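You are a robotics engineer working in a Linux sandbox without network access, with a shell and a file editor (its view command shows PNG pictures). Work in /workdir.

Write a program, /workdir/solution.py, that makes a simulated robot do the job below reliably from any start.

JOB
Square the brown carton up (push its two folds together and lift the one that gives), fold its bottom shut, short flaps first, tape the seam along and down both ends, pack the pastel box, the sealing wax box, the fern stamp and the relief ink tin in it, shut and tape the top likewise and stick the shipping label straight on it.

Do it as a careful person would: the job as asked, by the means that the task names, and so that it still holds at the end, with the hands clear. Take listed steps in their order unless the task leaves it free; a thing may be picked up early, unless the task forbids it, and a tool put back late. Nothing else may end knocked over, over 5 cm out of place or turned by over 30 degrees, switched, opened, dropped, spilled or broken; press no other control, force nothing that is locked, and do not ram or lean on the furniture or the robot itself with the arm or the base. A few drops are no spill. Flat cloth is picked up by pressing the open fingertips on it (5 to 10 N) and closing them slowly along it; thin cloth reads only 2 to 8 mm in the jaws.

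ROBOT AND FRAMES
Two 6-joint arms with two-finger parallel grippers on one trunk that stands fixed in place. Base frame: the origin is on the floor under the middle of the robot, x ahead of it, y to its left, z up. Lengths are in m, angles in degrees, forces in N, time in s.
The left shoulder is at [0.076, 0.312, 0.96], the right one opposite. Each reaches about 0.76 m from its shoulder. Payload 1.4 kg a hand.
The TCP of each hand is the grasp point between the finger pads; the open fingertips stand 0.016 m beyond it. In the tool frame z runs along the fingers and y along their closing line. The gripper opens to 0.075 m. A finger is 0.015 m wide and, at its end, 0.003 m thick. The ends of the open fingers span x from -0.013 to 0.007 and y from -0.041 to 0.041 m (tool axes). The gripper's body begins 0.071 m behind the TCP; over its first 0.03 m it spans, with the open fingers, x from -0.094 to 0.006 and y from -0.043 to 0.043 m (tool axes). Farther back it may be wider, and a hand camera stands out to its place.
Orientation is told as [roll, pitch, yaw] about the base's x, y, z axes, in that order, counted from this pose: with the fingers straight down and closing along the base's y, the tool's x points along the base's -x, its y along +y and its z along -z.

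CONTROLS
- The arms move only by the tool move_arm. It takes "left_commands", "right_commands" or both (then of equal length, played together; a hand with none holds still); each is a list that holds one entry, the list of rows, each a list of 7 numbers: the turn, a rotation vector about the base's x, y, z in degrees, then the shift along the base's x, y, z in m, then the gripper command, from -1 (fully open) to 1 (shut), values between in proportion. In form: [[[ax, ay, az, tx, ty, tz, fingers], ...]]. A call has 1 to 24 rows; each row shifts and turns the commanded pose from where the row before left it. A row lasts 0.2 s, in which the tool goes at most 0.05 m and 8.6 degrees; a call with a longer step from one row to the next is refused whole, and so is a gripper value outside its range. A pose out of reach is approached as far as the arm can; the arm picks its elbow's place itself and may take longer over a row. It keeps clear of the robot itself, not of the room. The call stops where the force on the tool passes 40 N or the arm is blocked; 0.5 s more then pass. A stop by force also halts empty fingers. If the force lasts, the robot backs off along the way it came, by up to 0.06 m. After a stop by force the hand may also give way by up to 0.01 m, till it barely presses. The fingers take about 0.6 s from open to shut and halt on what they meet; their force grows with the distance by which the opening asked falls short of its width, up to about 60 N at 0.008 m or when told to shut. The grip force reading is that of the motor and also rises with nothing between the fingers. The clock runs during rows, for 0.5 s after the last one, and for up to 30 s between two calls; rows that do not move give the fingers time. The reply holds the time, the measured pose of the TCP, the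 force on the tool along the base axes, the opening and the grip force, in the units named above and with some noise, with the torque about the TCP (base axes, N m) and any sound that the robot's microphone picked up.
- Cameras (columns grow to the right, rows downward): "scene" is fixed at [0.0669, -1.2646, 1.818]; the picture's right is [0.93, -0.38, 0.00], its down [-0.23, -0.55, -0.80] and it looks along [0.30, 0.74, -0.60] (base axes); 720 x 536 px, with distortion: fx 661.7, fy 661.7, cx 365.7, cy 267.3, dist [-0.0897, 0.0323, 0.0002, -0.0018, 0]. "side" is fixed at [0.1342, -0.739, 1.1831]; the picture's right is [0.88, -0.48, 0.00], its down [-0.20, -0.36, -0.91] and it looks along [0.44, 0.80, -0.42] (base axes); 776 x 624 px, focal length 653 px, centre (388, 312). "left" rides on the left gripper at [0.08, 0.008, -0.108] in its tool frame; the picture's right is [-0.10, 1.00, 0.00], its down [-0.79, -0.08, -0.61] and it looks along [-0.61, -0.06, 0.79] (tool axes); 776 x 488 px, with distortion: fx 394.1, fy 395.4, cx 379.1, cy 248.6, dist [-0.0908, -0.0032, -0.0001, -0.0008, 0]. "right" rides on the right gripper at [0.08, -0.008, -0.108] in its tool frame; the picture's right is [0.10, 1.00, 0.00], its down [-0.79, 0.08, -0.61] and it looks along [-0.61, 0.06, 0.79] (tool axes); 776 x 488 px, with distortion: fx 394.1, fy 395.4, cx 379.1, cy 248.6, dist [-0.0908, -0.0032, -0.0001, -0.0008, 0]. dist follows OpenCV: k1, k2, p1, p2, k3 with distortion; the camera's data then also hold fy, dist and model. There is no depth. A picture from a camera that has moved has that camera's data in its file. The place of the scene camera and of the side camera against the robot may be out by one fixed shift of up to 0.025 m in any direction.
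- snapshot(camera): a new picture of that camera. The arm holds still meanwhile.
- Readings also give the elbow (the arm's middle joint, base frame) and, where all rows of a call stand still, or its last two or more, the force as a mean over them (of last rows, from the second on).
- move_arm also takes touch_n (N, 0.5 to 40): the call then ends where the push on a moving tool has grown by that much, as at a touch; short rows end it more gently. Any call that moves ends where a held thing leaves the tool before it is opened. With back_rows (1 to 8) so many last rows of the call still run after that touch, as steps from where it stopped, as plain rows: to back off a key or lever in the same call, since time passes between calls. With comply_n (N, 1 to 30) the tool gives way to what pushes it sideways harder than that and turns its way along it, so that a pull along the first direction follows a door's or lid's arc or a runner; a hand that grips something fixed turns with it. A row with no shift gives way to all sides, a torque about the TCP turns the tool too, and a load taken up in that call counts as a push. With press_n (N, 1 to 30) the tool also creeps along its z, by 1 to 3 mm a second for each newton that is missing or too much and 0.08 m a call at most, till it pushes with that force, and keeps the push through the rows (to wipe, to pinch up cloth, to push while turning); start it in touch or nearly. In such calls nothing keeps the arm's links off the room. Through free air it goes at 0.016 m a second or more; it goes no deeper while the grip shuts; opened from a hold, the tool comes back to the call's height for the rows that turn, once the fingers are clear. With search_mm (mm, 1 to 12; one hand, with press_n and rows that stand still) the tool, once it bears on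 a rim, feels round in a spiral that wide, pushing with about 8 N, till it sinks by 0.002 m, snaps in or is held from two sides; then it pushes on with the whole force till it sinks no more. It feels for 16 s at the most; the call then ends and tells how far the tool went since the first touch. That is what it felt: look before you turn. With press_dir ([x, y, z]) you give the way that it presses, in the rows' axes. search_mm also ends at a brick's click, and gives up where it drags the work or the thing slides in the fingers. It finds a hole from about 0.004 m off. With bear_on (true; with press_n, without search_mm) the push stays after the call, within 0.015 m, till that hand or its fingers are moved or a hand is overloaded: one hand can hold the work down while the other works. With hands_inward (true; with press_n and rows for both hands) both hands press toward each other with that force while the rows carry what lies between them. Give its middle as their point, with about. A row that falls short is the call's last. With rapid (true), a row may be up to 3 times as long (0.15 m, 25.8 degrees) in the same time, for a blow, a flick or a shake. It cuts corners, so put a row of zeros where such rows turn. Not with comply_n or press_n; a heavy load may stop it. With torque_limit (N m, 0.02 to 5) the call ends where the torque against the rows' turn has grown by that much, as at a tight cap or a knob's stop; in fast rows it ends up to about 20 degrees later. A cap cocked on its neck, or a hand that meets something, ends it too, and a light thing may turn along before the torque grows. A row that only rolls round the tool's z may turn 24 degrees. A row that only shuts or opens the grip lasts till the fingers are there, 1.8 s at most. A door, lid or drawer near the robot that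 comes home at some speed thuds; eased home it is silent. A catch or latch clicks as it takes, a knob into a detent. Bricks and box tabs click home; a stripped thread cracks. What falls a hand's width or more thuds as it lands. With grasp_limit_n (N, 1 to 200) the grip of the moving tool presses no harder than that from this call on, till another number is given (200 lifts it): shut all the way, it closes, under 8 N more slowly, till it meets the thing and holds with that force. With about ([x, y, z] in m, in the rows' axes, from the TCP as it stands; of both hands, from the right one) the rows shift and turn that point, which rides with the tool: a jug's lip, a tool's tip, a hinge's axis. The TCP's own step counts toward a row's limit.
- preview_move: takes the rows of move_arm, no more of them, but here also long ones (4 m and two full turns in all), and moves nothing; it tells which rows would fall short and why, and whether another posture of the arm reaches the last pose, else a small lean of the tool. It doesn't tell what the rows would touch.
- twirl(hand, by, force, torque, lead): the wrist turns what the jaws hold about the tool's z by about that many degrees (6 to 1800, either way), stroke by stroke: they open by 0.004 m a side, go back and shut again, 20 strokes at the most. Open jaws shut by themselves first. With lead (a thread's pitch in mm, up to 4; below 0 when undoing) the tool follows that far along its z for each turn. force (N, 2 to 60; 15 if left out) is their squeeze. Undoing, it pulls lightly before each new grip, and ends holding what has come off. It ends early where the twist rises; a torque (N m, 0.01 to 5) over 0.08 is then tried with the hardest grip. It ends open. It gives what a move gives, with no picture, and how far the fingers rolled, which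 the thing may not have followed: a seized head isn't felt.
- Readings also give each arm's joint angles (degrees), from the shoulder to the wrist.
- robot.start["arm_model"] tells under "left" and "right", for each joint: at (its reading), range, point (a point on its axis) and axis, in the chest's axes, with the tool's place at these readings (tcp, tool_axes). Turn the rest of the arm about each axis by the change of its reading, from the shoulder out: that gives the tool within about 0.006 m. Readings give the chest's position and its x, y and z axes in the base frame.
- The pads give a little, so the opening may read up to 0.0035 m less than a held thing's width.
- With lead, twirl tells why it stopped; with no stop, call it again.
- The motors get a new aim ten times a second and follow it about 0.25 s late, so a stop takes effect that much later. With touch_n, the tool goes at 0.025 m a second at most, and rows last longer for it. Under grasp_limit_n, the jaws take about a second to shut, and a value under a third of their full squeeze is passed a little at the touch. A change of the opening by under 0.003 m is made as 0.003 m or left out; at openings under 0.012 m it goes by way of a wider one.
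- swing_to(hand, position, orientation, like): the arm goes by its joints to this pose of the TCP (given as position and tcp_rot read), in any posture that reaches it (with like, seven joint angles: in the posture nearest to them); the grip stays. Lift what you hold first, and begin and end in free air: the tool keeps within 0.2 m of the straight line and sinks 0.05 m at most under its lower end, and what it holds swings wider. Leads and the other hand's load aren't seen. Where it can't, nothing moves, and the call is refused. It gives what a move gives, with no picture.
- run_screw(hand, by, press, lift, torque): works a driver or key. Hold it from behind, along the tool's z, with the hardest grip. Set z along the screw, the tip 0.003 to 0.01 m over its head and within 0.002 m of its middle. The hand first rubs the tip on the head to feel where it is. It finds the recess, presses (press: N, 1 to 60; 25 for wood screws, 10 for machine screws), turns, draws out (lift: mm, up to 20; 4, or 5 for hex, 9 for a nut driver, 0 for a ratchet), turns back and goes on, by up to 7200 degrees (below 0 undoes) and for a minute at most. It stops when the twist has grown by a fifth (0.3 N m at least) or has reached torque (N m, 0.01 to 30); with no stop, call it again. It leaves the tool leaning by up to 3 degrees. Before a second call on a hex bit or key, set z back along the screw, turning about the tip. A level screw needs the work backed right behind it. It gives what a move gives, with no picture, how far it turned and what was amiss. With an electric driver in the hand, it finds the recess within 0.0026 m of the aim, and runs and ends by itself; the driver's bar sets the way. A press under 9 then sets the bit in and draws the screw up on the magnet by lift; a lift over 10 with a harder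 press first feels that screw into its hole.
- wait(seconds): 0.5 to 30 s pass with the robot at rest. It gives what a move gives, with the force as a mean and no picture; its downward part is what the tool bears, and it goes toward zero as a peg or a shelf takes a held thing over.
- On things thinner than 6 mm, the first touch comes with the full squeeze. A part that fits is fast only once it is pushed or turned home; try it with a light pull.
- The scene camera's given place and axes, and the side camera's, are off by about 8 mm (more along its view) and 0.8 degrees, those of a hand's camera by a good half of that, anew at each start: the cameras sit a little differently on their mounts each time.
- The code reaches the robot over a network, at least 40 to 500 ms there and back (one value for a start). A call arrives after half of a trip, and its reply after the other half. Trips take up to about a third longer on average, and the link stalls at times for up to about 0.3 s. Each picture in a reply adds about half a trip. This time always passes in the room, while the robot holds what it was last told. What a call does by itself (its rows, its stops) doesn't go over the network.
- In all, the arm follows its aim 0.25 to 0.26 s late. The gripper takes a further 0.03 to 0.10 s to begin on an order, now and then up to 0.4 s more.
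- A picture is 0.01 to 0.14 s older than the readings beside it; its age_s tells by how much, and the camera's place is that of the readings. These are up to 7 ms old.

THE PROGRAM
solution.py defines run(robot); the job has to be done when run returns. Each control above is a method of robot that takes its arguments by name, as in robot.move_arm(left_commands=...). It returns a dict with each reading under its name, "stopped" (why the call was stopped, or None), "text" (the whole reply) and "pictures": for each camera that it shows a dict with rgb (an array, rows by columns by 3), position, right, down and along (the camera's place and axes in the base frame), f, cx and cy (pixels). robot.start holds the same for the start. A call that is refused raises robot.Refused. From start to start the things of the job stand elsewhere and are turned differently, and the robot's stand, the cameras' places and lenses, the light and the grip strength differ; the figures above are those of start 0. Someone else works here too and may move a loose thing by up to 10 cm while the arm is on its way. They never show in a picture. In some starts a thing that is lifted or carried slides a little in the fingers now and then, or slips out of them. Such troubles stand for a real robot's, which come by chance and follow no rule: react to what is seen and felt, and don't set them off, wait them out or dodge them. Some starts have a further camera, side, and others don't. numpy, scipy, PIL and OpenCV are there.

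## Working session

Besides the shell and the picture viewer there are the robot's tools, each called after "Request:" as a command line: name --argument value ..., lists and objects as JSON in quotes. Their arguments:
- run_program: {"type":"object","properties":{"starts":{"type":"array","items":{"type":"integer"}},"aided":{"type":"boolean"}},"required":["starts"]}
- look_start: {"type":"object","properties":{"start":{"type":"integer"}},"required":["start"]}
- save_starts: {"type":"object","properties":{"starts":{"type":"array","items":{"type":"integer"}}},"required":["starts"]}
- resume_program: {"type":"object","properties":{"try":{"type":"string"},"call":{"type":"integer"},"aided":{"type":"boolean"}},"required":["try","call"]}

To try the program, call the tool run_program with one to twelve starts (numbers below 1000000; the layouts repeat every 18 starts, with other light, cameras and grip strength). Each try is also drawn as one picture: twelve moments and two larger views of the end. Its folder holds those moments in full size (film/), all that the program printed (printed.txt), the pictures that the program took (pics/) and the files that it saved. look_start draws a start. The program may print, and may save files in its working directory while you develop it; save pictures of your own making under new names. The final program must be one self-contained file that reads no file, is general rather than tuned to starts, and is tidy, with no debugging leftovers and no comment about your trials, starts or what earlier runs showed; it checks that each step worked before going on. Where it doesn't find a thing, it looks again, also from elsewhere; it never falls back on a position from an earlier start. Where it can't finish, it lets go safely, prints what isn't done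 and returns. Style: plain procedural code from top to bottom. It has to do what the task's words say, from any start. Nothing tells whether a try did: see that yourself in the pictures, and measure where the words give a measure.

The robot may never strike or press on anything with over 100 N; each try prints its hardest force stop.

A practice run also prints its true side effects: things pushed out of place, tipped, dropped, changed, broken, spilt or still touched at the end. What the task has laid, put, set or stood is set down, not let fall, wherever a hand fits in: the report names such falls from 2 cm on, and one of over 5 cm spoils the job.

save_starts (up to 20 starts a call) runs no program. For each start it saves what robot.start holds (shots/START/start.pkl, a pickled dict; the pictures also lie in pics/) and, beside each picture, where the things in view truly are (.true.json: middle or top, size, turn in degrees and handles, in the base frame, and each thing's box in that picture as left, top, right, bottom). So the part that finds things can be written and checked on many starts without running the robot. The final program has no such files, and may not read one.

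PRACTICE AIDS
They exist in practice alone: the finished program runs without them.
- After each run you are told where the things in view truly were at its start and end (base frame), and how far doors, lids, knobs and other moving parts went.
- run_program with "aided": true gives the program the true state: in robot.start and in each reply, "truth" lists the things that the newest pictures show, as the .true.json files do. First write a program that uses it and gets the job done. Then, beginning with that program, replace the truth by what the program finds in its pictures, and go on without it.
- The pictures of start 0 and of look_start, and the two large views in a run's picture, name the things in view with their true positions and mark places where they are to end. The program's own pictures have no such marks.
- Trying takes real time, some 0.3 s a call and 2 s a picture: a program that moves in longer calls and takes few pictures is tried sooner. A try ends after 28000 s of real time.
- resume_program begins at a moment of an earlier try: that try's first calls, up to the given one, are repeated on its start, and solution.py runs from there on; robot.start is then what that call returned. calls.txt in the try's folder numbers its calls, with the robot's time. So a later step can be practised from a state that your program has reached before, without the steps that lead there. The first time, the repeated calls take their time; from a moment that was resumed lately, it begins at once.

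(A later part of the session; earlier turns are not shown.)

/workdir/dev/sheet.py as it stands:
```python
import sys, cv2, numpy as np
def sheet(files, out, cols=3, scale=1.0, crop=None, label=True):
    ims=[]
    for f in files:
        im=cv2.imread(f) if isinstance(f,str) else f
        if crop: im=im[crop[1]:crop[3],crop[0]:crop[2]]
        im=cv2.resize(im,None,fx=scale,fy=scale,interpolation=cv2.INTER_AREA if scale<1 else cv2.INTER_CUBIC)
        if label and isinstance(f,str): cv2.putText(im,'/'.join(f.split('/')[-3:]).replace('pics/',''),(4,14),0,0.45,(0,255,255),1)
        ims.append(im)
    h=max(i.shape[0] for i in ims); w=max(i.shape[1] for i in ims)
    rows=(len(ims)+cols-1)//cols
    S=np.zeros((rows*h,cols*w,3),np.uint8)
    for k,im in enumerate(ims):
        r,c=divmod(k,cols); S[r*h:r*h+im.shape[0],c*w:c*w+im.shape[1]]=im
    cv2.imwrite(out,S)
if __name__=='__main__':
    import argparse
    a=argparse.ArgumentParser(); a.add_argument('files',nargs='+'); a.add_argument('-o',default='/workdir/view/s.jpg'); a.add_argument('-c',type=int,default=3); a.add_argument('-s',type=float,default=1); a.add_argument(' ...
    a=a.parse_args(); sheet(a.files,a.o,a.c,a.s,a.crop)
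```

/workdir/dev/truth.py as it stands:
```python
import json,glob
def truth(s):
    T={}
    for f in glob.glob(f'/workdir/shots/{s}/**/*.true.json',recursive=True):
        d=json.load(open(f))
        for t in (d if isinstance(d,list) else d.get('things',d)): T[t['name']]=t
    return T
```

```bash
cd /workdir; cat p/2_vision.py
```

```text
# ---------------------------------------------------------------- the things

LONG, SHORT, CARD = 0.105, 0.07, 0.0035  # half the carton's length and width between creases; its card
LONG_CREASE, SHORT_CREASE, FLAP = 0.0507, 0.0467, 0.0712  # creases from the carton's middle; flap length
TUBE, BODY = LONG_CREASE + FLAP, 0.0535  # half the carton's height with flaps out, and with flaps shut
BLUE, BROWN = np.array([4.39, 4.6, 4.81]), np.array([5.06, 4.86, 4.54])  # table and card, as log RGB
UNSEEN = BLUE - 0.55
GOODS = {"relief ink tin": (0.05, 0.05, 0.035), "pastel box": (0.085, 0.048, 0.022),
         "sealing wax box": (0.075, 0.036, 0.02), "fern stamp": (0.056, 0.044, 0.024)}
LABEL = (0.09, 0.06, 0.075)  # its length, its width, and its height on the feeder
HUB, ROLLER = np.array([0.1894, 0.0265, 0]), np.array([0.295, -0.032, 0])  # from the end of the gun's handle
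GUN_HEIGHT = 0.029  # of its middle, where it lies
FLAT = {"lying": True, "square": 2, "foot": 0, "flaps": np.zeros(4)}
LYING = {**FLAT, "square": 90}
STANDING = {"lying": False, "square": 90, "flaps": np.zeros(4)}


def carton_level(carton):
    """Height of the carton's middle."""
    return CARD + SHORT * sind(carton["square"]) if carton["lying"] else BODY if carton["foot"] else TUBE


def carton_solids(**changes):
    """Walls and flaps of the carton.  Its spot is under its middle, with y along the long walls.

    It stands on its foot end or lies with that end toward the spot's x.  "square" is the angle between its
    walls and "foot" that of the flaps at the foot end; "flaps" has those of the other end: the near and the
    far long flap, the right and the left short one.
    """
    if g.carton is None:
        return []
    carton = {**g.carton, **changes}
    slant = np.array([cosd(carton["square"]), 0, sind(carton["square"])])
    across, solids = np.cross(slant, Y), []
    walls = (-SHORT * slant, X, -Z), (SHORT * slant, -X, Z), (LONG * X, slant, -across), (-LONG * X, -slant, across)
    sizes = [(LONG, LONG_CREASE)] * 2 + [(SHORT, SHORT_CREASE)] * 2
    for (centre, along, out), (length, crease), flap_angle in zip(walls, sizes, carton["flaps"]):
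        centre = centre + CARD / 2 * out
        solids.append((centre, np.c_[along, Y, out], (length, crease, CARD / 2)))
        for way, angle in ((-Y, flap_angle), (Y, carton["foot"])):
            flap = way * cosd(angle) - out * sind(angle)
            solids.append((centre + crease * way + FLAP / 2 * flap, np.c_[along, flap, np.cross(along, flap)],
                           (length - CARD, FLAP / 2, CARD / 2)))
    middle = at(carton["spot"], carton_level(carton) * Z)
    R = about(Z, carton["spot"][2]) @ (np.c_[-Y, X, Z] if carton["lying"] else np.c_[-Y, -Z, X])
    return [(middle + R @ centre, R @ frame, np.array(half)) for centre, frame, half in solids]


def carton_points(**changes):
    """Points all over the carton."""
    steps = options(np.linspace(-1, 1, 6), (-1, 1), [0]).T
    return np.vstack([middle + steps * half @ R.T for middle, R, half in carton_solids(**changes)])


TABLE_TOP = [block(ZERO, (0.5, 0, -0.5), (1, 1.5, 0.5))]


def surroundings(but=()):
    """All that stands on the table besides the carton, as solids."""
    solids = [block(ZERO, (0.5, 0, 0.04), (1, 1.5, 0.04))]
    if g.feeder is not None:
        solids = [block(g.feeder, (0.045, 0, 0.037), (0.06, 0.058, 0.037)),
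                  block(g.feeder, (-0.03, 0, 0.075), (0.015, 0.03, 0.002))] * ("feeder" not in but)
    if g.board is not None:
        tilt = about(Z, g.board[2]) @ about(Y, 30)
        solids.append((origin(g.board) + tilt @ [0.05, 0, 0.15], tilt, np.array([0.05, 1, 0.165])))
    if g.gun is not None and "gun" not in but:
        roll = beside(g.gun, *HUB[:2])
        solids += [block(roll + turn * Z, 0.029 * Z, (0.052, 0.021, 0.029)) for turn in range(0, 180, 45)]
        solids += [block(g.gun, (0.065, 0, 0.023), (0.065, 0.012, 0.023)),
                   block(g.gun, (0.27, -0.008, 0.03), (0.038, 0.037, 0.03))]
    for name, spot in g.goods.items():
        if name not in but:
            solids.append(block(spot, GOODS[name] * Z / 2, np.array(GOODS[name]) / 2))
    return solids


def everything():
    """All solids, with the carton in each of the states that it may be in."""
    return TABLE_TOP + surroundings() + [solid for state in g.states for solid in carton_solids(**state)]


# ---------------------------------------------------------------- seeing

def camera_pose(picture, arm=None, error=None):
    """Where a picture was truly taken from: the camera's place, and its right, down and along as columns."""
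    hand, (place_told, axes_told) = picture["hand"], picture["told"]
    if hand is None:
        error = g.scene_error if error is None else error
        return place_told + error[:3], rot(error[3:]) @ axes_told
    arm, q = arm or g.arm[hand], picture["q"]
    p, R, _, _ = forward(hand, q + joint_error(arm, q, picture["weight"]) - 0.1 * picture["way"])
    return p + arm["shift"] + R @ (place_told + arm["mount"][:3]), R @ rot(arm["mount"][3:]) @ axes_told


def pixel(picture, P, pose=None):
    eye, R = pose or picture["pose"]
    d = (P - eye) @ R
    return picture["centre"] + picture["f"] * d[..., :2] / np.maximum(d[..., 2:], 0.01)


def sample(image, uv):
    grid = uv.reshape(-1, uv.shape[-2], 2).astype(np.float32)
    rows = [cv2.remap(image, grid[i:i + 30000], None, cv2.INTER_LINEAR) for i in range(0, len(grid), 30000)]
    return np.concatenate(rows).reshape(uv.shape[:-1] + image.shape[2:])


def finger_solid(width, side):
    """Corners of a finger's hull in the tool frame."""
    return np.array([(x, side * (width / 2 + y), z) for x, y, z in (
        (0.009, -0.002, 0.018), (-0.013, -0.002, 0.018), (0.009, 0.006, 0.018), (-0.013, 0.006, 0.018),
        (0.009, -0.002, -0.06), (0.009, 0.03, -0.055), (-0.094, -0.002, -0.06), (-0.094, 0.024, -0.06))])


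def develop(raw, camera):
    """A picture without distortion, in logarithms, with a mask of what the robot itself leaves open.

    A camera's colour cast is taken from the blue table in its first picture.
    """
    hand = camera if camera in SIDE else None
    f = raw["f"] * (0.92 if hand else 1)
    lens = np.array([[raw["f"], 0, raw["cx"]], [0, raw.get("fy", raw["f"]), raw["cy"]], [0, 0, 1.0]])
    ideal = np.array([[f, 0, raw["cx"]], [0, f, raw["cy"]], [0, 0, 1.0]])
    rgb = cv2.undistort(np.maximum(raw["rgb"], 1), lens, np.array(raw.get("dist", [0] * 5), float), None, ideal)
    told = np.array(raw["position"], float), np.c_[raw["right"], raw["down"], raw["along"]]
    picture = {"camera": camera, "hand": hand, "f": f, "centre": ideal[:2, 2], "told": told,
               "log": cv2.GaussianBlur(np.log(rgb.astype(np.float32) + 10), (0, 0), 0.7)}
    hidden = cv2.dilate((rgb.max(2) == 0).astype(np.uint8), np.ones((9, 9)))
    if hand:
        p, R = read_pose(hand)
        picture.update(told=((told[0] - p) @ R, R.T @ told[1]), q=joints(hand), way=g.way[hand],
                       weight=g.load[hand][0], width=opening(hand))
        rail = options((-0.094, 0.009), (-0.06, 0.06), (-0.066, -0.09)).T
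        for corners in (finger_solid(opening(hand), 1), finger_solid(opening(hand), -1), rail):
            uv = pixel(picture, corners, picture["told"])
            cv2.fillConvexPoly(hidden, cv2.convexHull(uv.astype(np.int32)), 1)
    picture["pose"] = camera_pose(picture)
    rows, columns = np.indices(hidden.shape)[:, ::8, ::8]
    rays = np.c_[(np.c_[columns.ravel(), rows.ravel()] - picture["centre"]) / f, np.ones(rows.size)]
    trunk = crosses(picture["pose"][0], picture["pose"][0] + rays @ picture["pose"][1].T, TRUNK).reshape(rows.shape)
    hidden |= cv2.resize(trunk.astype(np.uint8), hidden.shape[::-1])
    for mask, part, arms in (("bare", np.s_[:29], set(SIDE) - {hand}), ("open", np.s_[29:], SIDE)):
        for arm in arms:
            P, radii = (values[part] for values in balls(arm, measured(arm)))
            depths = (P - picture["pose"][0]) @ picture["pose"][1][:, 2]
            for uv, depth, radius in zip(pixel(picture, P[None])[0], depths, radii):
                if depth > 0.06:
                    cv2.circle(hidden, (int(uv[0]), int(uv[1])), int(f * (radius + 0.008) / depth), 1, -1)
        picture[mask] = 1 - hidden.astype(np.float32)
    if camera not in g.cast:
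        colour, visible = seen(picture, grid(np.array([0.48, -0.1, 0]), (0.25, 0.45), 0.005))
        colour = colour[visible & (colour[..., 2] > 4.2)]
        blueness = colour[:, 2] - colour[:, 0]
        g.cast[camera] = np.median(colour[blueness > np.percentile(blueness, 70)], 0) - BLUE
    picture["log"] -= g.cast[camera].astype(np.float32)
    return picture


def shoot(camera):
    g.reply = {**g.reply, **g.robot.snapshot(camera=camera)}
    return develop(g.reply["pictures"][camera], camera)


def grid(spot, half, cell, height=0):
    """Points of a level raster around a spot; rows run along its x, columns along its y."""
    x, y = (np.arange(-round(h / cell), round(h / cell) + 1) * cell for h in half)
    return at(spot, np.stack(np.broadcast_arrays(x[:, None], y, height), -1))


def seen(picture, P):
    """Colour at points, and whether they are in sight."""
    uv = pixel(picture, P)
    return sample(picture["log"], uv), sample(picture["open"], uv) > 0.9


def mosaic(pictures, P):
    """Median colour at points over the pictures that show them."""
    colours, visible = map(np.array, zip(*(seen(picture, P) for picture in pictures)))
    colours, count = np.sort(np.where(visible[..., None], colours, 9), 0), visible.sum(0)[None, ..., None]
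    middle = np.take_along_axis(colours, np.maximum(count - 1, 0) // 2, 0) + np.take_along_axis(colours, count // 2, 0)
    return np.where(count > 0, middle / 2, UNSEEN)[0].astype(np.float32)


def tint(colour):
    return np.stack([colour[..., 0] - colour[..., 1], colour[..., 1] - colour[..., 2]], -1)


def like(colour, model, spread=(0.13, 0.22), darker=0.7):
    """How much colours look like a model colour that may lie in shade, from 0 to 1."""
    shade = np.minimum(colour.mean(-1) - model.mean() + darker, 0) / 0.4
    return np.exp(-(((tint(colour) - tint(model)) / spread) ** 2).sum(-1) - shade ** 2).astype(np.float32)


def is_blue(colour):
    return (colour[..., 2] - colour[..., 0] > 0.22) & (colour[..., 1] > colour[..., 0] + 0.05) & (colour[..., 2] > 4.3)


def redness(colour):
    return np.clip((colour[..., 0] - colour[..., 1] - 0.45) / 0.25, 0, 1) * (colour[..., 1] - colour[..., 2] < 0.35)


def crosses(eye, P, solids):
    """Whether the lines of sight through points meet a solid."""
    met = np.zeros(len(P), bool)
    for middle, R, half in solids:
        start, ray = (eye - middle) @ R, (P - eye) @ R + 1e-12
        a, b = (-half - start) / ray, (half - start) / ray
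        met |= np.maximum(np.minimum(a, b).max(1), 0) < np.maximum(a, b).min(1)
    return met


def outline(solids, eye, step=0.008):
    """Points on the solids' outline as seen from an eye: places, outward normals, numbers of their solids."""
    found = []
    for number, (middle, R, half) in enumerate(solids):
        view = (eye - middle) @ R
        for k, a, b in itertools.product(range(3), (1, -1), (1, -1)):
            i, j = (k + 1) % 3, (k + 2) % 3
            if (a * view[i] > half[i]) != (b * view[j] > half[j]) and half[k] > step / 2:
                edge = a * half[i] * R[:, i] + b * half[j] * R[:, j]
                normal = unit(np.cross(R[:, k], middle + edge - eye))
                for t in np.linspace(-half[k], half[k], int(2 * half[k] / step) + 2)[1:-1]:
                    found.append(np.r_[middle + edge + t * R[:, k], normal * np.sign(normal @ edge), number])
    P, N, numbers = np.split(np.array(found), (3, 6), 1)
    outer = ~np.any([crosses(eye, P + d * N, solids) for d in (0.0005, 0.005, 0.009)], 0)
    return P[outer], N[outer], numbers[outer, 0].astype(int)


def flatten(picture, P, N):
    """Outline points and their normals in the picture."""
    uv = pixel(picture, P)
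    n = unit((pixel(picture, P + 0.001 * np.cross(N, P - picture["pose"][0])) - uv)[:, ::-1] * [1, -1] + 1e-9)
    return uv, n * np.sign(((pixel(picture, P + 0.001 * N) - uv) * n).sum(1))[:, None]


def edges(picture, inside, P, N, reach):
    """Seeks each outline point's edge along its normal: (found, in sight, pixels, normals).

    inside tells for each pixel how much it looks like the thing.
    """
    uv, n = flatten(picture, P, N)
    t = np.arange(-reach - 5, reach + 5.1, 0.5)
    line, aside = uv[:, None] + t[:, None] * n[:, None], n[:, None, ::-1] * [1, -1]
    colour = np.mean([sample(picture["log"], line + s * aside) for s in (-1.5, 0, 1.5)], 0)
    own, free = sample(inside, line), sample(picture["open"], line)
    change = colour[:, 12:-8] - colour[:, 8:-12]
    contrast = norm(tint(change)) + 0.25 * np.abs(change.mean(2))
    score = contrast * np.maximum(own[:, 2:-18], own[:, 5:-15]) * (1 - 0.8 * own[:, 18:-2])
    score *= np.minimum(free[:, :-20], free[:, 20:]) * np.exp(-(t[10:-10] / (1.5 * reach)) ** 2)
    peak = score.argmax(1)
    near = contrast * (np.abs(np.arange(score.shape[1]) - peak[:, None]) <= 4)
    weight = np.maximum(near - near.max(1, keepdims=True) / 2, 0) + 1e-9
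    found = (score.max(1) > 0.03) & (peak > 0) & (peak < score.shape[1] - 1)
    in_sight = free[:, len(t) // 2 - 10:len(t) // 2 + 11].min(1) > 0.9
    return found, in_sight, uv + (weight @ t[10:-10] / weight.sum(1))[:, None] * n, n


def agreement(picture, inside, P, N, width=0.006):
    """How well outlines part what looks like a thing from what does not."""
    soft = cv2.GaussianBlur(inside, (0, 0), 2)
    inner, outer = pixel(picture, P - width * N), pixel(picture, P + width * N)
    free = sample(picture["open"], inner) * sample(picture["open"], outer)
    return ((sample(soft, inner) - sample(soft, outer)) * free).sum(-1)


def rough_fit(pictures, insides, solids, spot, reach, step):
    """The spot, within reach of their own, at which the solids' outline suits the pictures best."""
    steps = np.linspace(-reach, reach, 25)
    moves = options(steps, steps, 250 * steps[::3]).T
    score = -0.5 * norm(moves * [1, 1, 0.002]) / reach
    for picture, inside in zip(pictures, insides):
        P, N, _ = outline(solids, picture["pose"][0], step)
        score = score + agreement(picture, inside, at(spot + moves[:, None], within(spot, P)),
                                  N @ about(Z, -moves[:, 2]), 0.005 + reach / 25)
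    return spot + moves[score.argmax()]


def fit(pictures, insides, solids, model, count, reaches):
    """Fits the outline of the solids that model(x) gives to the pictures, beginning with the given solids.

    x has count numbers, each in units of its usual spread.  Returns x and, for each picture, how many
    points of the outline were in sight and how many of them lie on an edge.
    """
    x = np.zeros(count)
    for reach in reaches:
        matches = []
        for picture, inside in zip(pictures, insides):
            P, N, numbers = outline(solids, picture["pose"][0])
            found, in_sight, uv, n = edges(picture, inside, P, N, reach)
            middles, frames, _ = map(np.array, zip(*solids))
            local = apply(np.swapaxes(frames[numbers], 1, 2), P - middles[numbers])
            matches.append((numbers[found], local[found], uv[found], n[found], (found | in_sight).sum()))

        def misses(x):
            middles, frames, _ = map(np.array, zip(*model(x)))
            return [((pixel(picture, middles[k] + apply(frames[k], local)) - uv) * n).sum(1)
                    for picture, (k, local, uv, n, _) in zip(pictures, matches)]

        def cost(x):
            miss = np.concatenate(misses(x)) * 4 / reach
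            return np.r_[0.4 * np.sign(miss) * np.sqrt(np.log1p(miss ** 2)), x]

        x = least_squares(cost, x, max_nfev=12, ftol=1e-3).x
        solids = model(x)
    millimetres = [0.001 * picture["f"] / norm(solids[0][0] - picture["pose"][0]) for picture in pictures]
    on_edge = [(np.abs(miss) < 1.4 + size).sum() for miss, size in zip(misses(x), millimetres)]
    return x, np.array([match[-1] for match in matches]), np.array(on_edge)


def viewpoints(hand, points, near, far):
    """Safe poses from which a hand's camera looks at points: poses, joints and the share of points in sight."""
    heading, lean, roll, away = np.random.default_rng(0).uniform((-150, 0, -115, near), (150, 58, 115, far),
                                                                 (3000, 4)).T
    sight = leaning(heading, lean, roll)
    eye, R = points.mean(0) - away[:, None] * sight[..., 2], sight @ about(Y, 23.5)
    p = eye - R @ [0.08, 0, -0.108]
    q = joints_for(hand, p, R)
    good = np.flatnonzero(slack(q) > 9)
    other = balls(OTHER[hand], g.want[OTHER[hand]])
    good = good[clearance(hand, (p[good], R[good]), everything(), other) > 0.04]
    up, aside, depth = np.moveaxis((points - eye[good, None]) @ R[good] @ about(Y, -37.5), -1, 0)
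    up, aside = up / depth, np.abs(aside / depth)
    shown = (up < 0.6) & ((up > 0.1) & (aside < 0.9) | (up > -0.35) & (aside < 0.19))
    return p[good], R[good], q[good], shown.mean(1)


def look(hand, points, count=1, near=0.3, far=0.52):
    """Pictures of points: one from the best posture near by, the others from postures as unlike as can be."""
    p, R, q, share = viewpoints(hand, points, near, far)
    count = min(count, len(q) // 4)
    if not count:
        return []
    good = np.flatnonzero(share >= min(0.6, np.sort(share)[-4 * count]))
    steep = -(R @ [-0.4, 0, 0.92])[:, 2]
    chosen = [np.argmax(share + 0.6 * steep - 0.002 * norm(q - g.q[hand]))]
    while len(chosen) < count:
        unlike = norm((q[good, None] - q[chosen]) * [1, 1, 1, 1, 1.2, 0.5]).min(1)
        chosen.append(good[(unlike * share[good]).argmax()])
    pictures = []
    while chosen:
        i = chosen.pop(np.abs(q[chosen] - g.q[hand]).max(1).argmin())
        travel(**{hand: (p[i], R[i])})
        pictures.append(shoot(hand))
    return pictures


def park(*hands):
    """Draws hands back toward their shoulders, out of the scene camera's way."""
    sight = g.eye + np.linspace(0.3, 1, 30)[:, None] * ([0.44, -0.08, 0.8] - g.eye)
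    goals = {}
    for hand in hands:
        heading = SIDE[hand] * np.arange(0, 71, 10.0)
        p, R = shoulder(hand) + apply(about(Z, heading), [0.23, 0, 0.03]), leaning(heading, 10)
        gap = norm(balls(hand, (p, R))[0][:, :, None] - sight).min((1, 2))
        gap = np.minimum(np.minimum(gap, 0.3), 8 * clearance(hand, (p, R), everything()))
        best = np.argmax(gap - 0.0005 * np.abs(heading))
        goals[hand] = p[best], R[best]
    travel(**goals, jaws=dict.fromkeys(hands, 0.075))
```

```bash
cd /workdir; cat p/3_finding.py
```

```text
# ---------------------------------------------------------------- finding things

def find_table(pictures):
    """Spots of the blue table's near right corner and of the white board's foot, with y along the front edge."""
    P = grid(np.array([0.4, -0.1, 0]), (0.55, 0.8), 0.004)
    blue = cv2.morphologyEx(is_blue(mosaic(pictures, P)).astype(np.uint8), cv2.MORPH_OPEN, np.ones((6, 6)))
    P = P[blue > 0]
    if len(P) < 2000:
        raise Trouble("the table is not in sight")
    found = []
    for yaw in np.arange(-60, 60, 1.0):
        depths, widths, _ = (P @ about(Z, yaw)).T
        spot = beside(yaw * Z, np.percentile(depths, 0.4) - 0.002, np.percentile(widths, 0.5))
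        raster = at(spot, vector(np.arange(-3, 125)[:, None] * 0.004, np.arange(0, 0.9, 0.01), 0))
        colour = mosaic(pictures, raster)
        blue, white = is_blue(colour), colour.min(-1) > 4.85
        front = (blue[6] & ~white[0] & (colour[0, :, 0] > colour[0, :, 2] - 0.1)).sum()
        foot = (blue[60:-5] & white[65:]).sum(1)
        found.append((front + foot.max(), *spot, 0.238 + 0.004 * foot.argmax() if foot.max() > 12 else 0.38))
    found = np.array(found)
    _, *spot, depth = found[np.convolve(found[:, 0], np.hanning(7), "same").argmax()]
    return np.array(spot), beside(spot, depth, 0)


def facing(depth, aside):
    """A spot on the table at a depth, to the left of the carton by a distance."""
    return beside(g.table, depth, within(g.table, origin(g.carton["spot"]))[1] + aside)


def find_flat_carton(pictures):
    """Finds the flat carton as a card-coloured oblong on the table."""
    best = (0,)
    for turn in np.arange(-45, 46, 3):
        P = grid(beside(g.table, 0.2, 0.35, turn), (0.42, 0.56), 0.005, 0.01)
        colour = mosaic(pictures, P)
        card = like(colour, BROWN) * (within(g.table, P)[..., 0] > -0.01) - 0.3 - is_blue(colour)
        card = (card * (norm(colour - UNSEEN) > 0.001)).astype(np.float32)
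        score = 2 * cv2.boxFilter(card, -1, (70, 49), normalize=False)
        score -= cv2.boxFilter(card, -1, (76, 55), normalize=False)
        i, j = np.unravel_index(score[28:-28, 38:-38].argmax(), (len(P) - 56, P.shape[1] - 76))
        best = max(best, (score[i + 28, j + 38], *P[i + 28, j + 38, :2], g.table[2] + turn))
    if best[0] < 700:
        raise Trouble("the flat carton is not in sight")
    return np.array(best[1:])


def find_mount(pictures):
    """How a hand's camera sits, from the fingertips in its pictures: mean error and a factor of its spread."""
    picture, spread = pictures[0], np.repeat([0.003, 0.4], 3)
    steady = np.percentile([norm(np.hypot(*np.gradient(p["log"], axis=(0, 1)))) for p in pictures], 35, 0)
    steady = cv2.GaussianBlur(np.sqrt(steady).astype(np.float32), (0, 0), 0.8)
    corners = np.array([(0.005, 0.0085, -0.007), (0.005, 0.0024, 0.0155), (0.003, 0, 0.017), (-0.009, 0, 0.016)])
    rim = np.vstack([np.linspace(a, b, 12) for a, b in zip(corners, corners[1:])]) + picture["width"] / 2 * Y
    shifts = options(*[np.arange(-30, 30.1, 0.5)] * 2).T
    tips, found = rim[18] * [[1, 1, 1], [1, -1, 1]], []
    for side in (1, -1):
        uv = pixel(picture, rim * [1, side, 1], picture["told"])
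        found.append(uv[18] + shifts[sample(steady, uv + shifts[:, None]).sum(1).argmax()])

    def cost(x):
        pose = picture["told"][0] + (x * spread)[:3], rot((x * spread)[3:]) @ picture["told"][1]
        return np.r_[(pixel(picture, tips, pose) - found).ravel() / 1.5, x]

    best = least_squares(cost, np.zeros(6))
    if best.cost > 12:
        return np.zeros(6), np.diag(spread)
    return best.x * spread, spread[:, None] * np.linalg.cholesky(np.linalg.inv(best.jac.T @ best.jac))


def calibrate(pictures):
    """Finds the errors of both arms and of all cameras from pictures of the flat carton."""
    spot, arms = g.carton["spot"], dict(g.arm)
    mounts = {hand: find_mount([picture for picture in pictures if picture["hand"] == hand]) for hand in SIDE}
    insides = [like(picture["log"], BROWN) for picture in pictures]
    turns = rot(options(np.arange(-9, 9.1, 0.7), np.arange(-9, 9.1, 0.7), (-6, -3, 0, 3, 6)).T)
    for picture, inside in zip(pictures, insides):
        eye, R = picture["pose"]
        P, N, _ = outline(carton_solids(), eye, 0.012)
        trials = R @ turns @ R.T
        best = agreement(picture, inside, eye + (P - eye) @ trials, N @ trials, 0.008).argmax()
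        picture["pose"] = eye, trials[best] @ R

    def model(x):
        for hand, (offset, shift, give, mount) in zip(SIDE, (np.split(part, (6, 9, 12)) for part in np.split(x[:36], 2))):
            arm = {"offset": offset * [1, 1, 1, 3, 3, 3], "give": arms[hand]["give"] + 0.04 * give,
                   "mount": mounts[hand][0] + mounts[hand][1] @ mount}
            rest = np.array([0, 20, 90, 70, 90, 0.0])
            drift = forward(hand, rest + joint_error(arm, rest))[0] - forward(hand, rest)[0]
            g.arm[hand] = {**arm, "shift": 0.005 * shift - drift}
        g.scene_error = x[36:42] * np.repeat([0.012, 0.6], 3)
        g.carton["spot"] = spot + x[42:] * [0.04, 0.04, 4]
        for picture in pictures:
            picture["pose"] = camera_pose(picture)
        return carton_solids()

    _, in_sight, on_edge = fit(pictures, insides, carton_solids(), model, 45, (14, 9, 5, 3))
    for hand in SIDE:
        g.want[hand] = (*pose_of(hand, g.q[hand]), ZERO)
    return in_sight, on_edge


def top_cues(name, colour):
    """For the top of a thing: a measure in which it stands out from all around it, and its own mark."""
    red, green, blue = np.moveaxis(colour, -1, 0)
    if name == "relief ink tin":
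        return 1.5 * blue - 0.75 * red, (blue - red - 0.5) / 0.6 * (blue > 4.8)
    if name == "hub":
        return red - 1.5 * green + 0.5 * blue, redness(colour) / 4
    if name == "label":
        return np.minimum(red, blue), np.minimum(red, blue) - 4.95
    marks = {"pastel box": (np.minimum(red, blue) - green - 0.08) / 0.25,
             "sealing wax box": (np.minimum(red - green, 2 * (red - green) - green + blue) - 0.25) / 0.3,
             "fern stamp": np.minimum(green - blue - 0.15, 0.16 - red + green) / 0.12}
    return red, marks[name]


def find_top(name, pictures, spot, half, base=0):
    """The spot of a thing that lies within half of another spot, found by its top; None if it is not there."""
    length, width, height = {**GOODS, "label": LABEL, "hub": (0.074, 0.074, 0.054)}[name]
    turns = np.arange(0, 180, 10.0) if length > width else [0]
    for cell in (0.003, 0.001):
        rim = round((np.hypot(length, width) / 2 + 0.01) / cell)
        P = grid(spot, np.array(half) + rim * cell, cell, base + height)
        measure, mark = top_cues(name, mosaic(pictures, P))
        found = []
        for turn in turns:
            u, v, _ = np.moveaxis(grid(np.array([0, 0, -turn]), [rim * cell] * 2, cell), -1, 0)
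            sides = np.array([u - length / 2, -u - length / 2, v - width / 2, -v - width / 2])
            out = sides.max(0) if length > width else np.hypot(u, v) - width / 2
            inner = np.clip(0.5 - out / cell, 0, 1)
            band = (np.abs(out) < 0.008) * (sides >= sides.max(0))
            steps = np.array([cv2.filter2D(measure, -1, b * inner / (b * inner).sum() - b * (1 - inner) / (b * (1 - inner)).sum())
                              for b in band])
            score = np.minimum(steps, 0.9).mean(0) + np.minimum(steps.min(0), 0.5)
            score *= np.minimum(cv2.filter2D(np.clip(mark, 0, 1).astype(np.float32), -1, inner / inner.sum()) / 0.08, 1)
            score = (score * (within(g.board, P)[..., 0] < 0.06))[rim:-rim, rim:-rim]
            found.append((score.max(), *P[rim:-rim, rim:-rim].reshape(-1, 3)[score.argmax(), :2], spot[2] + turn))
        score, *spot = max(found)
        spot, half, turns = np.array(spot), (0.006, 0.006), np.arange(-9, 9.1, 1.5) if length > width else [0]
    corners = at(spot, options((-1, 1), (-1, 1), [1]).T * (length / 2 + 0.003, width / 2 + 0.003, base + height))
    cut_off = name in GOODS and np.any([seen(picture, corners)[1] for picture in pictures], 0).sum() < 3
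    return spot if score > 0.3 and not cut_off else None


def red_parts(spot):
    """The handle and the hub of the lying gun as solids."""
    hub = beside(spot, *HUB[:2])
    return [block(spot, (0.066, 0, GUN_HEIGHT), (0.064, 0.0107, 0.014))] + [
        block(hub + turn * Z, (GUN_HEIGHT + 0.0235) * Z, (0.036, 0.0063, 0.001)) for turn in range(0, 180, 20)]


def find_gun(pictures, spot, half):
    """The spot of the gun, if its hub lies within half of another spot: under the end of its handle."""
    hub = find_top("hub", pictures, spot, half)
    if hub is None:
        return None
    spots = vector(hub[0], hub[1], spot[2] + np.arange(-70, 71, 2))[:, None]
    handle = mosaic(pictures, at(spots, np.linspace((0.01, 0, 0.04), (0.12, 0, 0.04), 12) - HUB))
    roller = mosaic(pictures, at(spots, ROLLER - HUB + options((-0.005, 0.005), (-0.005, 0.005), [0.056]).T))
    score = redness(handle).mean(1) + np.clip(4.4 - roller.max(-1), 0, 0.5).mean(1)
    hub = spots[np.convolve(score, np.hanning(7), "same").argmax(), 0]
    return fit_gun(pictures, beside(hub, *-HUB[:2]))


def fit_gun(pictures, spot):
    """The spot of the gun if it lies close to a spot, else None."""
    def moved(x):
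        return beside(hub + x * [0.004, 0.004, 3], *-HUB[:2])

    insides = [redness(picture["log"]) for picture in pictures]
    hub = rough_fit(pictures, insides, red_parts(spot), beside(spot, *HUB[:2]), 0.018, 0.008)
    x, in_sight, on_edge = fit(pictures, insides, red_parts(moved(ZERO)), lambda x: red_parts(moved(x)), 3, (12, 7, 4))
    log("   gun fit", in_sight, on_edge, x)
    return moved(x) if on_edge.sum() > max(15, 0.45 * in_sight.sum()) else None


def fit_carton(pictures, reach, state):
    """Seeks the carton in a state within reach of its spot: the share of its outline that is found, and its state."""
    carton, insides = {**g.carton, **state}, [like(picture["log"], BROWN) for picture in pictures]
    carton["spot"] = rough_fit(pictures, insides, carton_solids(**carton), carton["spot"], reach, 0.014)
    flat = carton["square"] < 10

    def changed(x):
        return {**carton, "spot": carton["spot"] + x[:3] * [0.01, 0.01, 5],
                "square": carton["square"] + x[3] * (0.3 if flat else 2 if carton["foot"] else 7),
                "flaps": carton["flaps"] + x[4:] * 7 * (carton["flaps"] > 0)}

    x, in_sight, on_edge = fit(pictures, insides, carton_solids(**carton), lambda x: carton_solids(**changed(x)), 8,
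                               (16, 9, 4))
    log("   fit", in_sight, on_edge, round(on_edge.sum() / max(in_sight.sum(), 80), 2))
    return on_edge.sum() / max(in_sight.sum(), 80), changed(x)


def locate_carton(*hands):
    """Finds the carton in the likeliest of the states that it may be in; tells how far it is from the first.

    The given hands look from good postures, and from others if that does not do.
    """
    def seek_within(reach, turns=(0,)):
        for number, state in enumerate(states):
            for turn in turns:
                share, carton = fit_carton(pictures, reach, {**state, "spot": state["spot"] + turn * Z})
                found.append((share - 0.03 * (number > 0) - 0.05 * (turn != 0), len(found), carton))

    states, points, found = [{**g.carton, **state} for state in g.states], carton_points(**g.states[0]), []
    pictures = [picture for hand in hands for picture in look(hand, points)]
    pictures += [shoot(camera) for camera in ("left", "right", "scene") if camera not in hands]
    seek_within(0.04)
    if max(found)[0] < 0.75:
        seek_within(0.12)
    if max(found)[0] < 0.62 and hands:
        pictures, found = [picture for hand in hands for picture in look(hand, points, 2, 0.4, 0.6)], []
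        park(*hands)
        pictures.append(shoot("scene"))
        seek_within(0.14, (0, 60, -60))
    share, _, carton = max(found)
    if share < 0.52:
        raise Trouble("the carton is not where it should be")
    g.carton, g.states = carton, [{}]
    return norm((carton["spot"] - states[0]["spot"]) * [1, 1, 0.002])


def seek(finder, hand, spot, reach):
    """Finds a thing near a spot: from where a hand is, else from other postures."""
    found = finder([shoot(hand)], spot, (0.04, 0.04))
    for count, half in ((2, reach), (4, 2 * reach)):
        if found is None:
            pictures = look(hand, grid(spot, (half, half), half / 3).reshape(-1, 3), count, 0.28, 0.6)
            found = finder(pictures + [shoot("scene")], spot, (half, half))
    if found is None:
        raise Trouble("a thing is not in sight")
    return found


def survey():
    """Calibrates arms and cameras on the flat carton, and finds all the things."""
    pictures = [shoot("scene")]
    g.eye = pictures[0]["pose"][0]
    park("left", "right")
    pictures.append(shoot("scene"))
    g.table, board = find_table(pictures)
    g.board = beside(g.table, min(within(g.table, origin(board))[0] - 0.02, 0.38), 0)
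    g.carton = {**FLAT, "spot": find_flat_carton(pictures)}
    zones = {"left": (facing(0.22, 0.26), (0.22, 0.26)), "right": (facing(0.24, -0.28), (0.2, 0.16))}
    for hand, count in (("right", 2), ("left", 4)):
        pictures += look(hand, carton_points(), 6, 0.33, 0.56)
        if sum(picture["hand"] == hand for picture in pictures) < 3:
            raise Trouble("the " + hand + " camera cannot be brought to the carton")
        pictures += look(hand, grid(*zones[hand], 0.04).reshape(-1, 3), count, 0.33, 0.6)
        park(hand)
    pictures.append(shoot("scene"))
    calibrate(pictures[1:])
    g.table, g.board = find_table(pictures[1:])

    def first(finder, hand, turn=0):
        spot, half = zones[hand]
        found = finder(pictures[1:], spot + turn * Z, np.add(half, 0.06))
        return seek(finder, hand, spot + turn * Z, 0.16) if found is None else found

    g.gun = g.home = first(find_gun, "right", 10)
    g.goods = {name: first(partial(find_top, name), "left") for name in GOODS}
    g.feeder = first(partial(find_top, "label"), "left")
    g.feeder[2] = g.table[2] + wrap(g.feeder[2] - g.table[2], 180)
```

```bash
cd /workdir; cat v/lib.py | head -60; cat v/show.py; cat v/sim.py; grep -n -B3 "roll shift -2.39" runs/080_start54/log.txt; awk '$2>530 && $2<545' runs/080_start54/calls.txt; ls runs/080_start54/film; cat runs/080_start54/printed.txt | head
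```

```text
import sys,pickle,glob,json,time,os
sys.path.insert(0,'/workdir/dev')
from truth import truth
from sheet import sheet
for f in sorted(glob.glob('/workdir/p/[1-8]*.py')): exec(compile(open(f).read(),f,'exec'))
np.set_printoptions(precision=3,suppress=True,linewidth=170)
def start(s):
    class R_: start=pickle.load(open(f'/workdir/shots/{s}/start.pkl','rb'))
    begin(R_); return R_.start
def bgr(L): return np.clip(np.exp(L)-10,0,255).astype(np.uint8)[...,::-1].copy()
def dots(im,uv,col,r=1):
    for p in np.reshape(uv,(-1,2)): cv2.circle(im,tuple(int(round(x*8)) for x in np.clip(p,-999,3000)),int(8*r),col,-1,cv2.LINE_AA,3)
    return im
def load(f,keep=True):
    """develop a recorded shot; keep=True keeps the present calibration/cast"""
    cam,raw,rep,st,tr=pickle.load(open(f,'rb')); raw=dict(raw); raw['rgb']=cv2.imdecode(raw['rgb'],1)
    if keep: st={k:v for k,v in st.items() if k in('way','load','carried','q','want')}
    g.__dict__.update(st); g.reply=rep; pic=develop(raw,cam); pic['truth']=tr; return pic
def shots(run): return sorted(glob.glob(f'/workdir/runs/{run}/shot*.pkl'))
def overlay(pic,solids,col=(0,255,0),im=None):
    im=bgr(pic['log']) if im is None else im; return dots(im,pixel(pic,outline(solids,pic['pose'][0])[0]),col)
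def tile(ims,name,cols=3,w=520):
    ims=[cv2.resize(i,(w,int(w*0.66)),interpolation=cv2.INTER_AREA) for i in ims]
    while len(ims)%cols: ims.append(ims[0]*0)
    cv2.imwrite(f'/workdir/view/{name}.jpg',np.vstack([np.hstack(ims[i:i+cols]) for i in range(0,len(ims),cols)]),[1,85])
def run_data(run):
    start(0); g.arm,g.scene_error,g.carton,g.cast,g.table=pickle.load(open(f'/workdir/runs/{run}/cal.pkl','rb')); pics=[load(f) for f in shots(run)]
    tr={}
    for p in pics[::-1]: tr.update(p['truth'])
    return pics,tr
exec(open('/workdir/v/lib.py').read())
start(0)
ims=[]
for n in sys.argv[2:]:
    cam,raw,rep,st,tr=pickle.load(open(f'/workdir/runs/{sys.argv[1]}/shot{int(n):03d}.pkl','rb')); im=cv2.imdecode(raw['rgb'],1)[...,::-1].copy()
    if cam=='scene': im=im[150:450,150:600]
    ims.append(im)
tile(ims,'t2',min(3,len(ims)),640)
# dry run of the whole job with an ideal arm: v/sim.py layouts
exec(open('/workdir/v/lay.py').read()); import traceback
VERB=os.environ.get('V'); ints=lambda v:','.join(str(int(round(x))) for x in v); true_roller=lambda:''
T=lambda n:{'centre':np.zeros(3),'tilt':0}
def log(*a):
    if a and isinstance(a[0],str) and a[0]=='RETRY': OUT.append(' '.join(f'{f.name}:{f.lineno}' for f in traceback.extract_tb(a[2].__traceback__)[1:]))
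    if a and isinstance(a[0],str) and a[0].startswith('   label score'): OUT.append('label '+ints(a[1]))
    if a and isinstance(a[0],str) and (a[0].startswith('RETRY') or a[0].startswith('   spot')): OUT.append(' '.join(ints(x*[1000,1000,1]) if isinstance(x,np.ndarray) else f'{x:.0f}' if isinstance(x,float) else str(x).strip() for x in a))
class Mock:
    class Refused(Exception): pass
    def __init__(o,st): o.start=st; o.r=dict(st); o.r['text']=''; o.r['stopped']=None; o.n=0
    def move_arm(o,**k):
        for h in SIDE:
            if h+'_commands' in k:
                p,R=forward(h,g.q[h])[:2]; o.r[h+'_position']=p; o.r[h+'_tcp_rot']=Rotation.from_matrix(R@DOWN).as_euler('xyz',degrees=True); n=len(k[h+'_commands'][0]); o.r[h+'_grip_width']=g.jaws[h] or 0.03*(k.get('grasp_limit_n')==18 or o.r[h+'_grip_width']==0.03 or (h=='right' and bool(g.grip)))
        o.r['t']+=0.2*n+1; o.n+=1; return dict(o.r)
    def wait(o,seconds): o.r['t']+=seconds; return dict(o.r)
def shoot(c): g.robot.r['t']+=0.8; PICS.append(c); return {}
def survey(): g.eye=np.array(g.robot.start['pictures']['scene']['position']); park('left','right')
_rt=run_tape
def run_tape(l): _rt(l); return True
_mg=move_gun
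def move_gun(goal):
    if VERB: OUT.append(f'move_gun {g.gun} {goal} reach {gun_reach(g.gun, TAPING_GRIP)}')
    _mg(goal)
def holds(*a): pass
def fit_carton(pictures,reach,state): return 1,{**g.carton,**state}
def fit_gun(p,spot): return spot
def find_gun(p,spot,half): return beside(spot,*-HUB[:2])
def find_top(name,p,spot,half,base=0): return spot.copy()
def label_turn(): shoot('right'); return 0
def roll_shift(): shoot("right"); return 0
def force(h): return g.want[h][2]
W={}
def worst(k,v,lim):
    if v<lim and v<W.get(k,(9e9,))[0]: W[k]=(v,next(f'{f.name}:{f.lineno}' for f in traceback.extract_stack()[::-1] if '/p/' in f.filename and '1_motion' not in f.filename and f.name not in('act','approach','roll','look')))
_send=send
def send(commands,**k):
    cur=dict(g.command)
    for poses in zip(*commands.values()):
        cur.update(zip(commands,poses)); B={h:balls(h,cur[h]) for h in SIDE}
        n={h:29 for h in SIDE}; worst('arms',1000*apart(*[(B[h][0][:29],B[h][1][:29]) for h in SIDE]),ARMS)
        for h in commands:
            worst('ease'+h[0],slack(inverse(h,*cur[h])+[0,0,4,0,0,0]),0.5); P,r=B[h]
            worst('trunk'+h[0],1000*(distance(P,TRUNK)-r-np.clip(0.06-1.5*r,-0.005,0.013))[5:].min(),0)
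            worst('things'+h[0],1000*(distance(P,surroundings(BUT))-r).min(),0)
    _send(commands,**k)
ARMS=15
_route=route
def route(*a):
    r=_route(*a); worst('lack'+a[0][0],-1000*r[0],-12); return r
depth=[0]; BUT=[]
def step(name):
    f=globals()[name]
    def w(*a,**k):
        if depth[0]: return f(*a,**k)
        depth[0]+=1; W.clear(); t=g.robot.r['t']; BUT[:]={'clear_goods':list(GOODS),'pack':list(GOODS),'ready_gun':['gun'],'return_gun':['gun'],'tape_seam':['gun'],'stick_label':['feeder']}.get(name,[])
        try: return f(*a,**k)
        finally:
            depth[0]-=1
            if W or VERB: OUT.append(f'{name}[{g.robot.r["t"]-t:.0f}s] '+' '.join(f'{k}{v:.0f}@{w}' for k,(v,w) in W.items()))
    w.__name__=name; globals()[name]=w
for n in 'clear_goods ready_gun square_up lay_for_standing stand_up turn_to fold_short_flaps fold_long_flaps slide_to tape_seam topple pack return_gun stick_label press_label'.split(): step(n)
print=lambda *a,_p=print:None
for s in map(int,sys.argv[1:]):
    OUT=[]; PICS=[]; layout(s); g.robot=Mock(g.robot.start); g.reply=dict(g.robot.r); t=time.time()
    try: (eval(os.environ['PRE']) if 'PRE' in os.environ else job()); OUT.append('DONE')
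    except (Trouble,GiveUp) as e: OUT.append('GAVE UP '+str(e))
    except Exception: OUT.append(traceback.format_exc(limit=-3))
    if not VERB: OUT=[o for o in OUT if not(o.startswith('spot') and float(o.split()[-1])>=3)]
    sys.stdout.write(f'--- {s} t={g.robot.r["t"]:.0f} calls={g.robot.n} pics={len(PICS)} cpu={time.time()-t:.0f}\n'+''.join('  '+o+'\n' for o in OUT))
300-t465.8 R 662,-302,973 e0,2,-2/1 F1,-1,1 m8 w21.8 
301-      roller 0,-131,-5 true -3,-129,6
302-   shot 63 right
303:   roll shift -2.3999999999998813 0.5720532
258 531.5 s move_arm
259 534.1 s move_arm
260 536.2 s move_arm
261 539.0 s move_arm
262 540.0 s move_arm
263 541.3 s move_arm
00_0s.png
01_62s.png
02_184s.png
03_295s.png
04_471s.png
05_594s.png
06_699s.png
07_794s.png
08_905s.png
09_941s.png
10_994s.png
11_1034s.png
shut and tape: an arm fell short of its way: stopped in row 5 (right hand): the held thing left the tool; the commanded pose is now the measured one
While withdrawing: a thing is not in sight
shut and tape: a thing is not in sight
shut and tape: a thing is not in sight
shut and tape: a thing is not in sight
The job is not done: shut and tape
```

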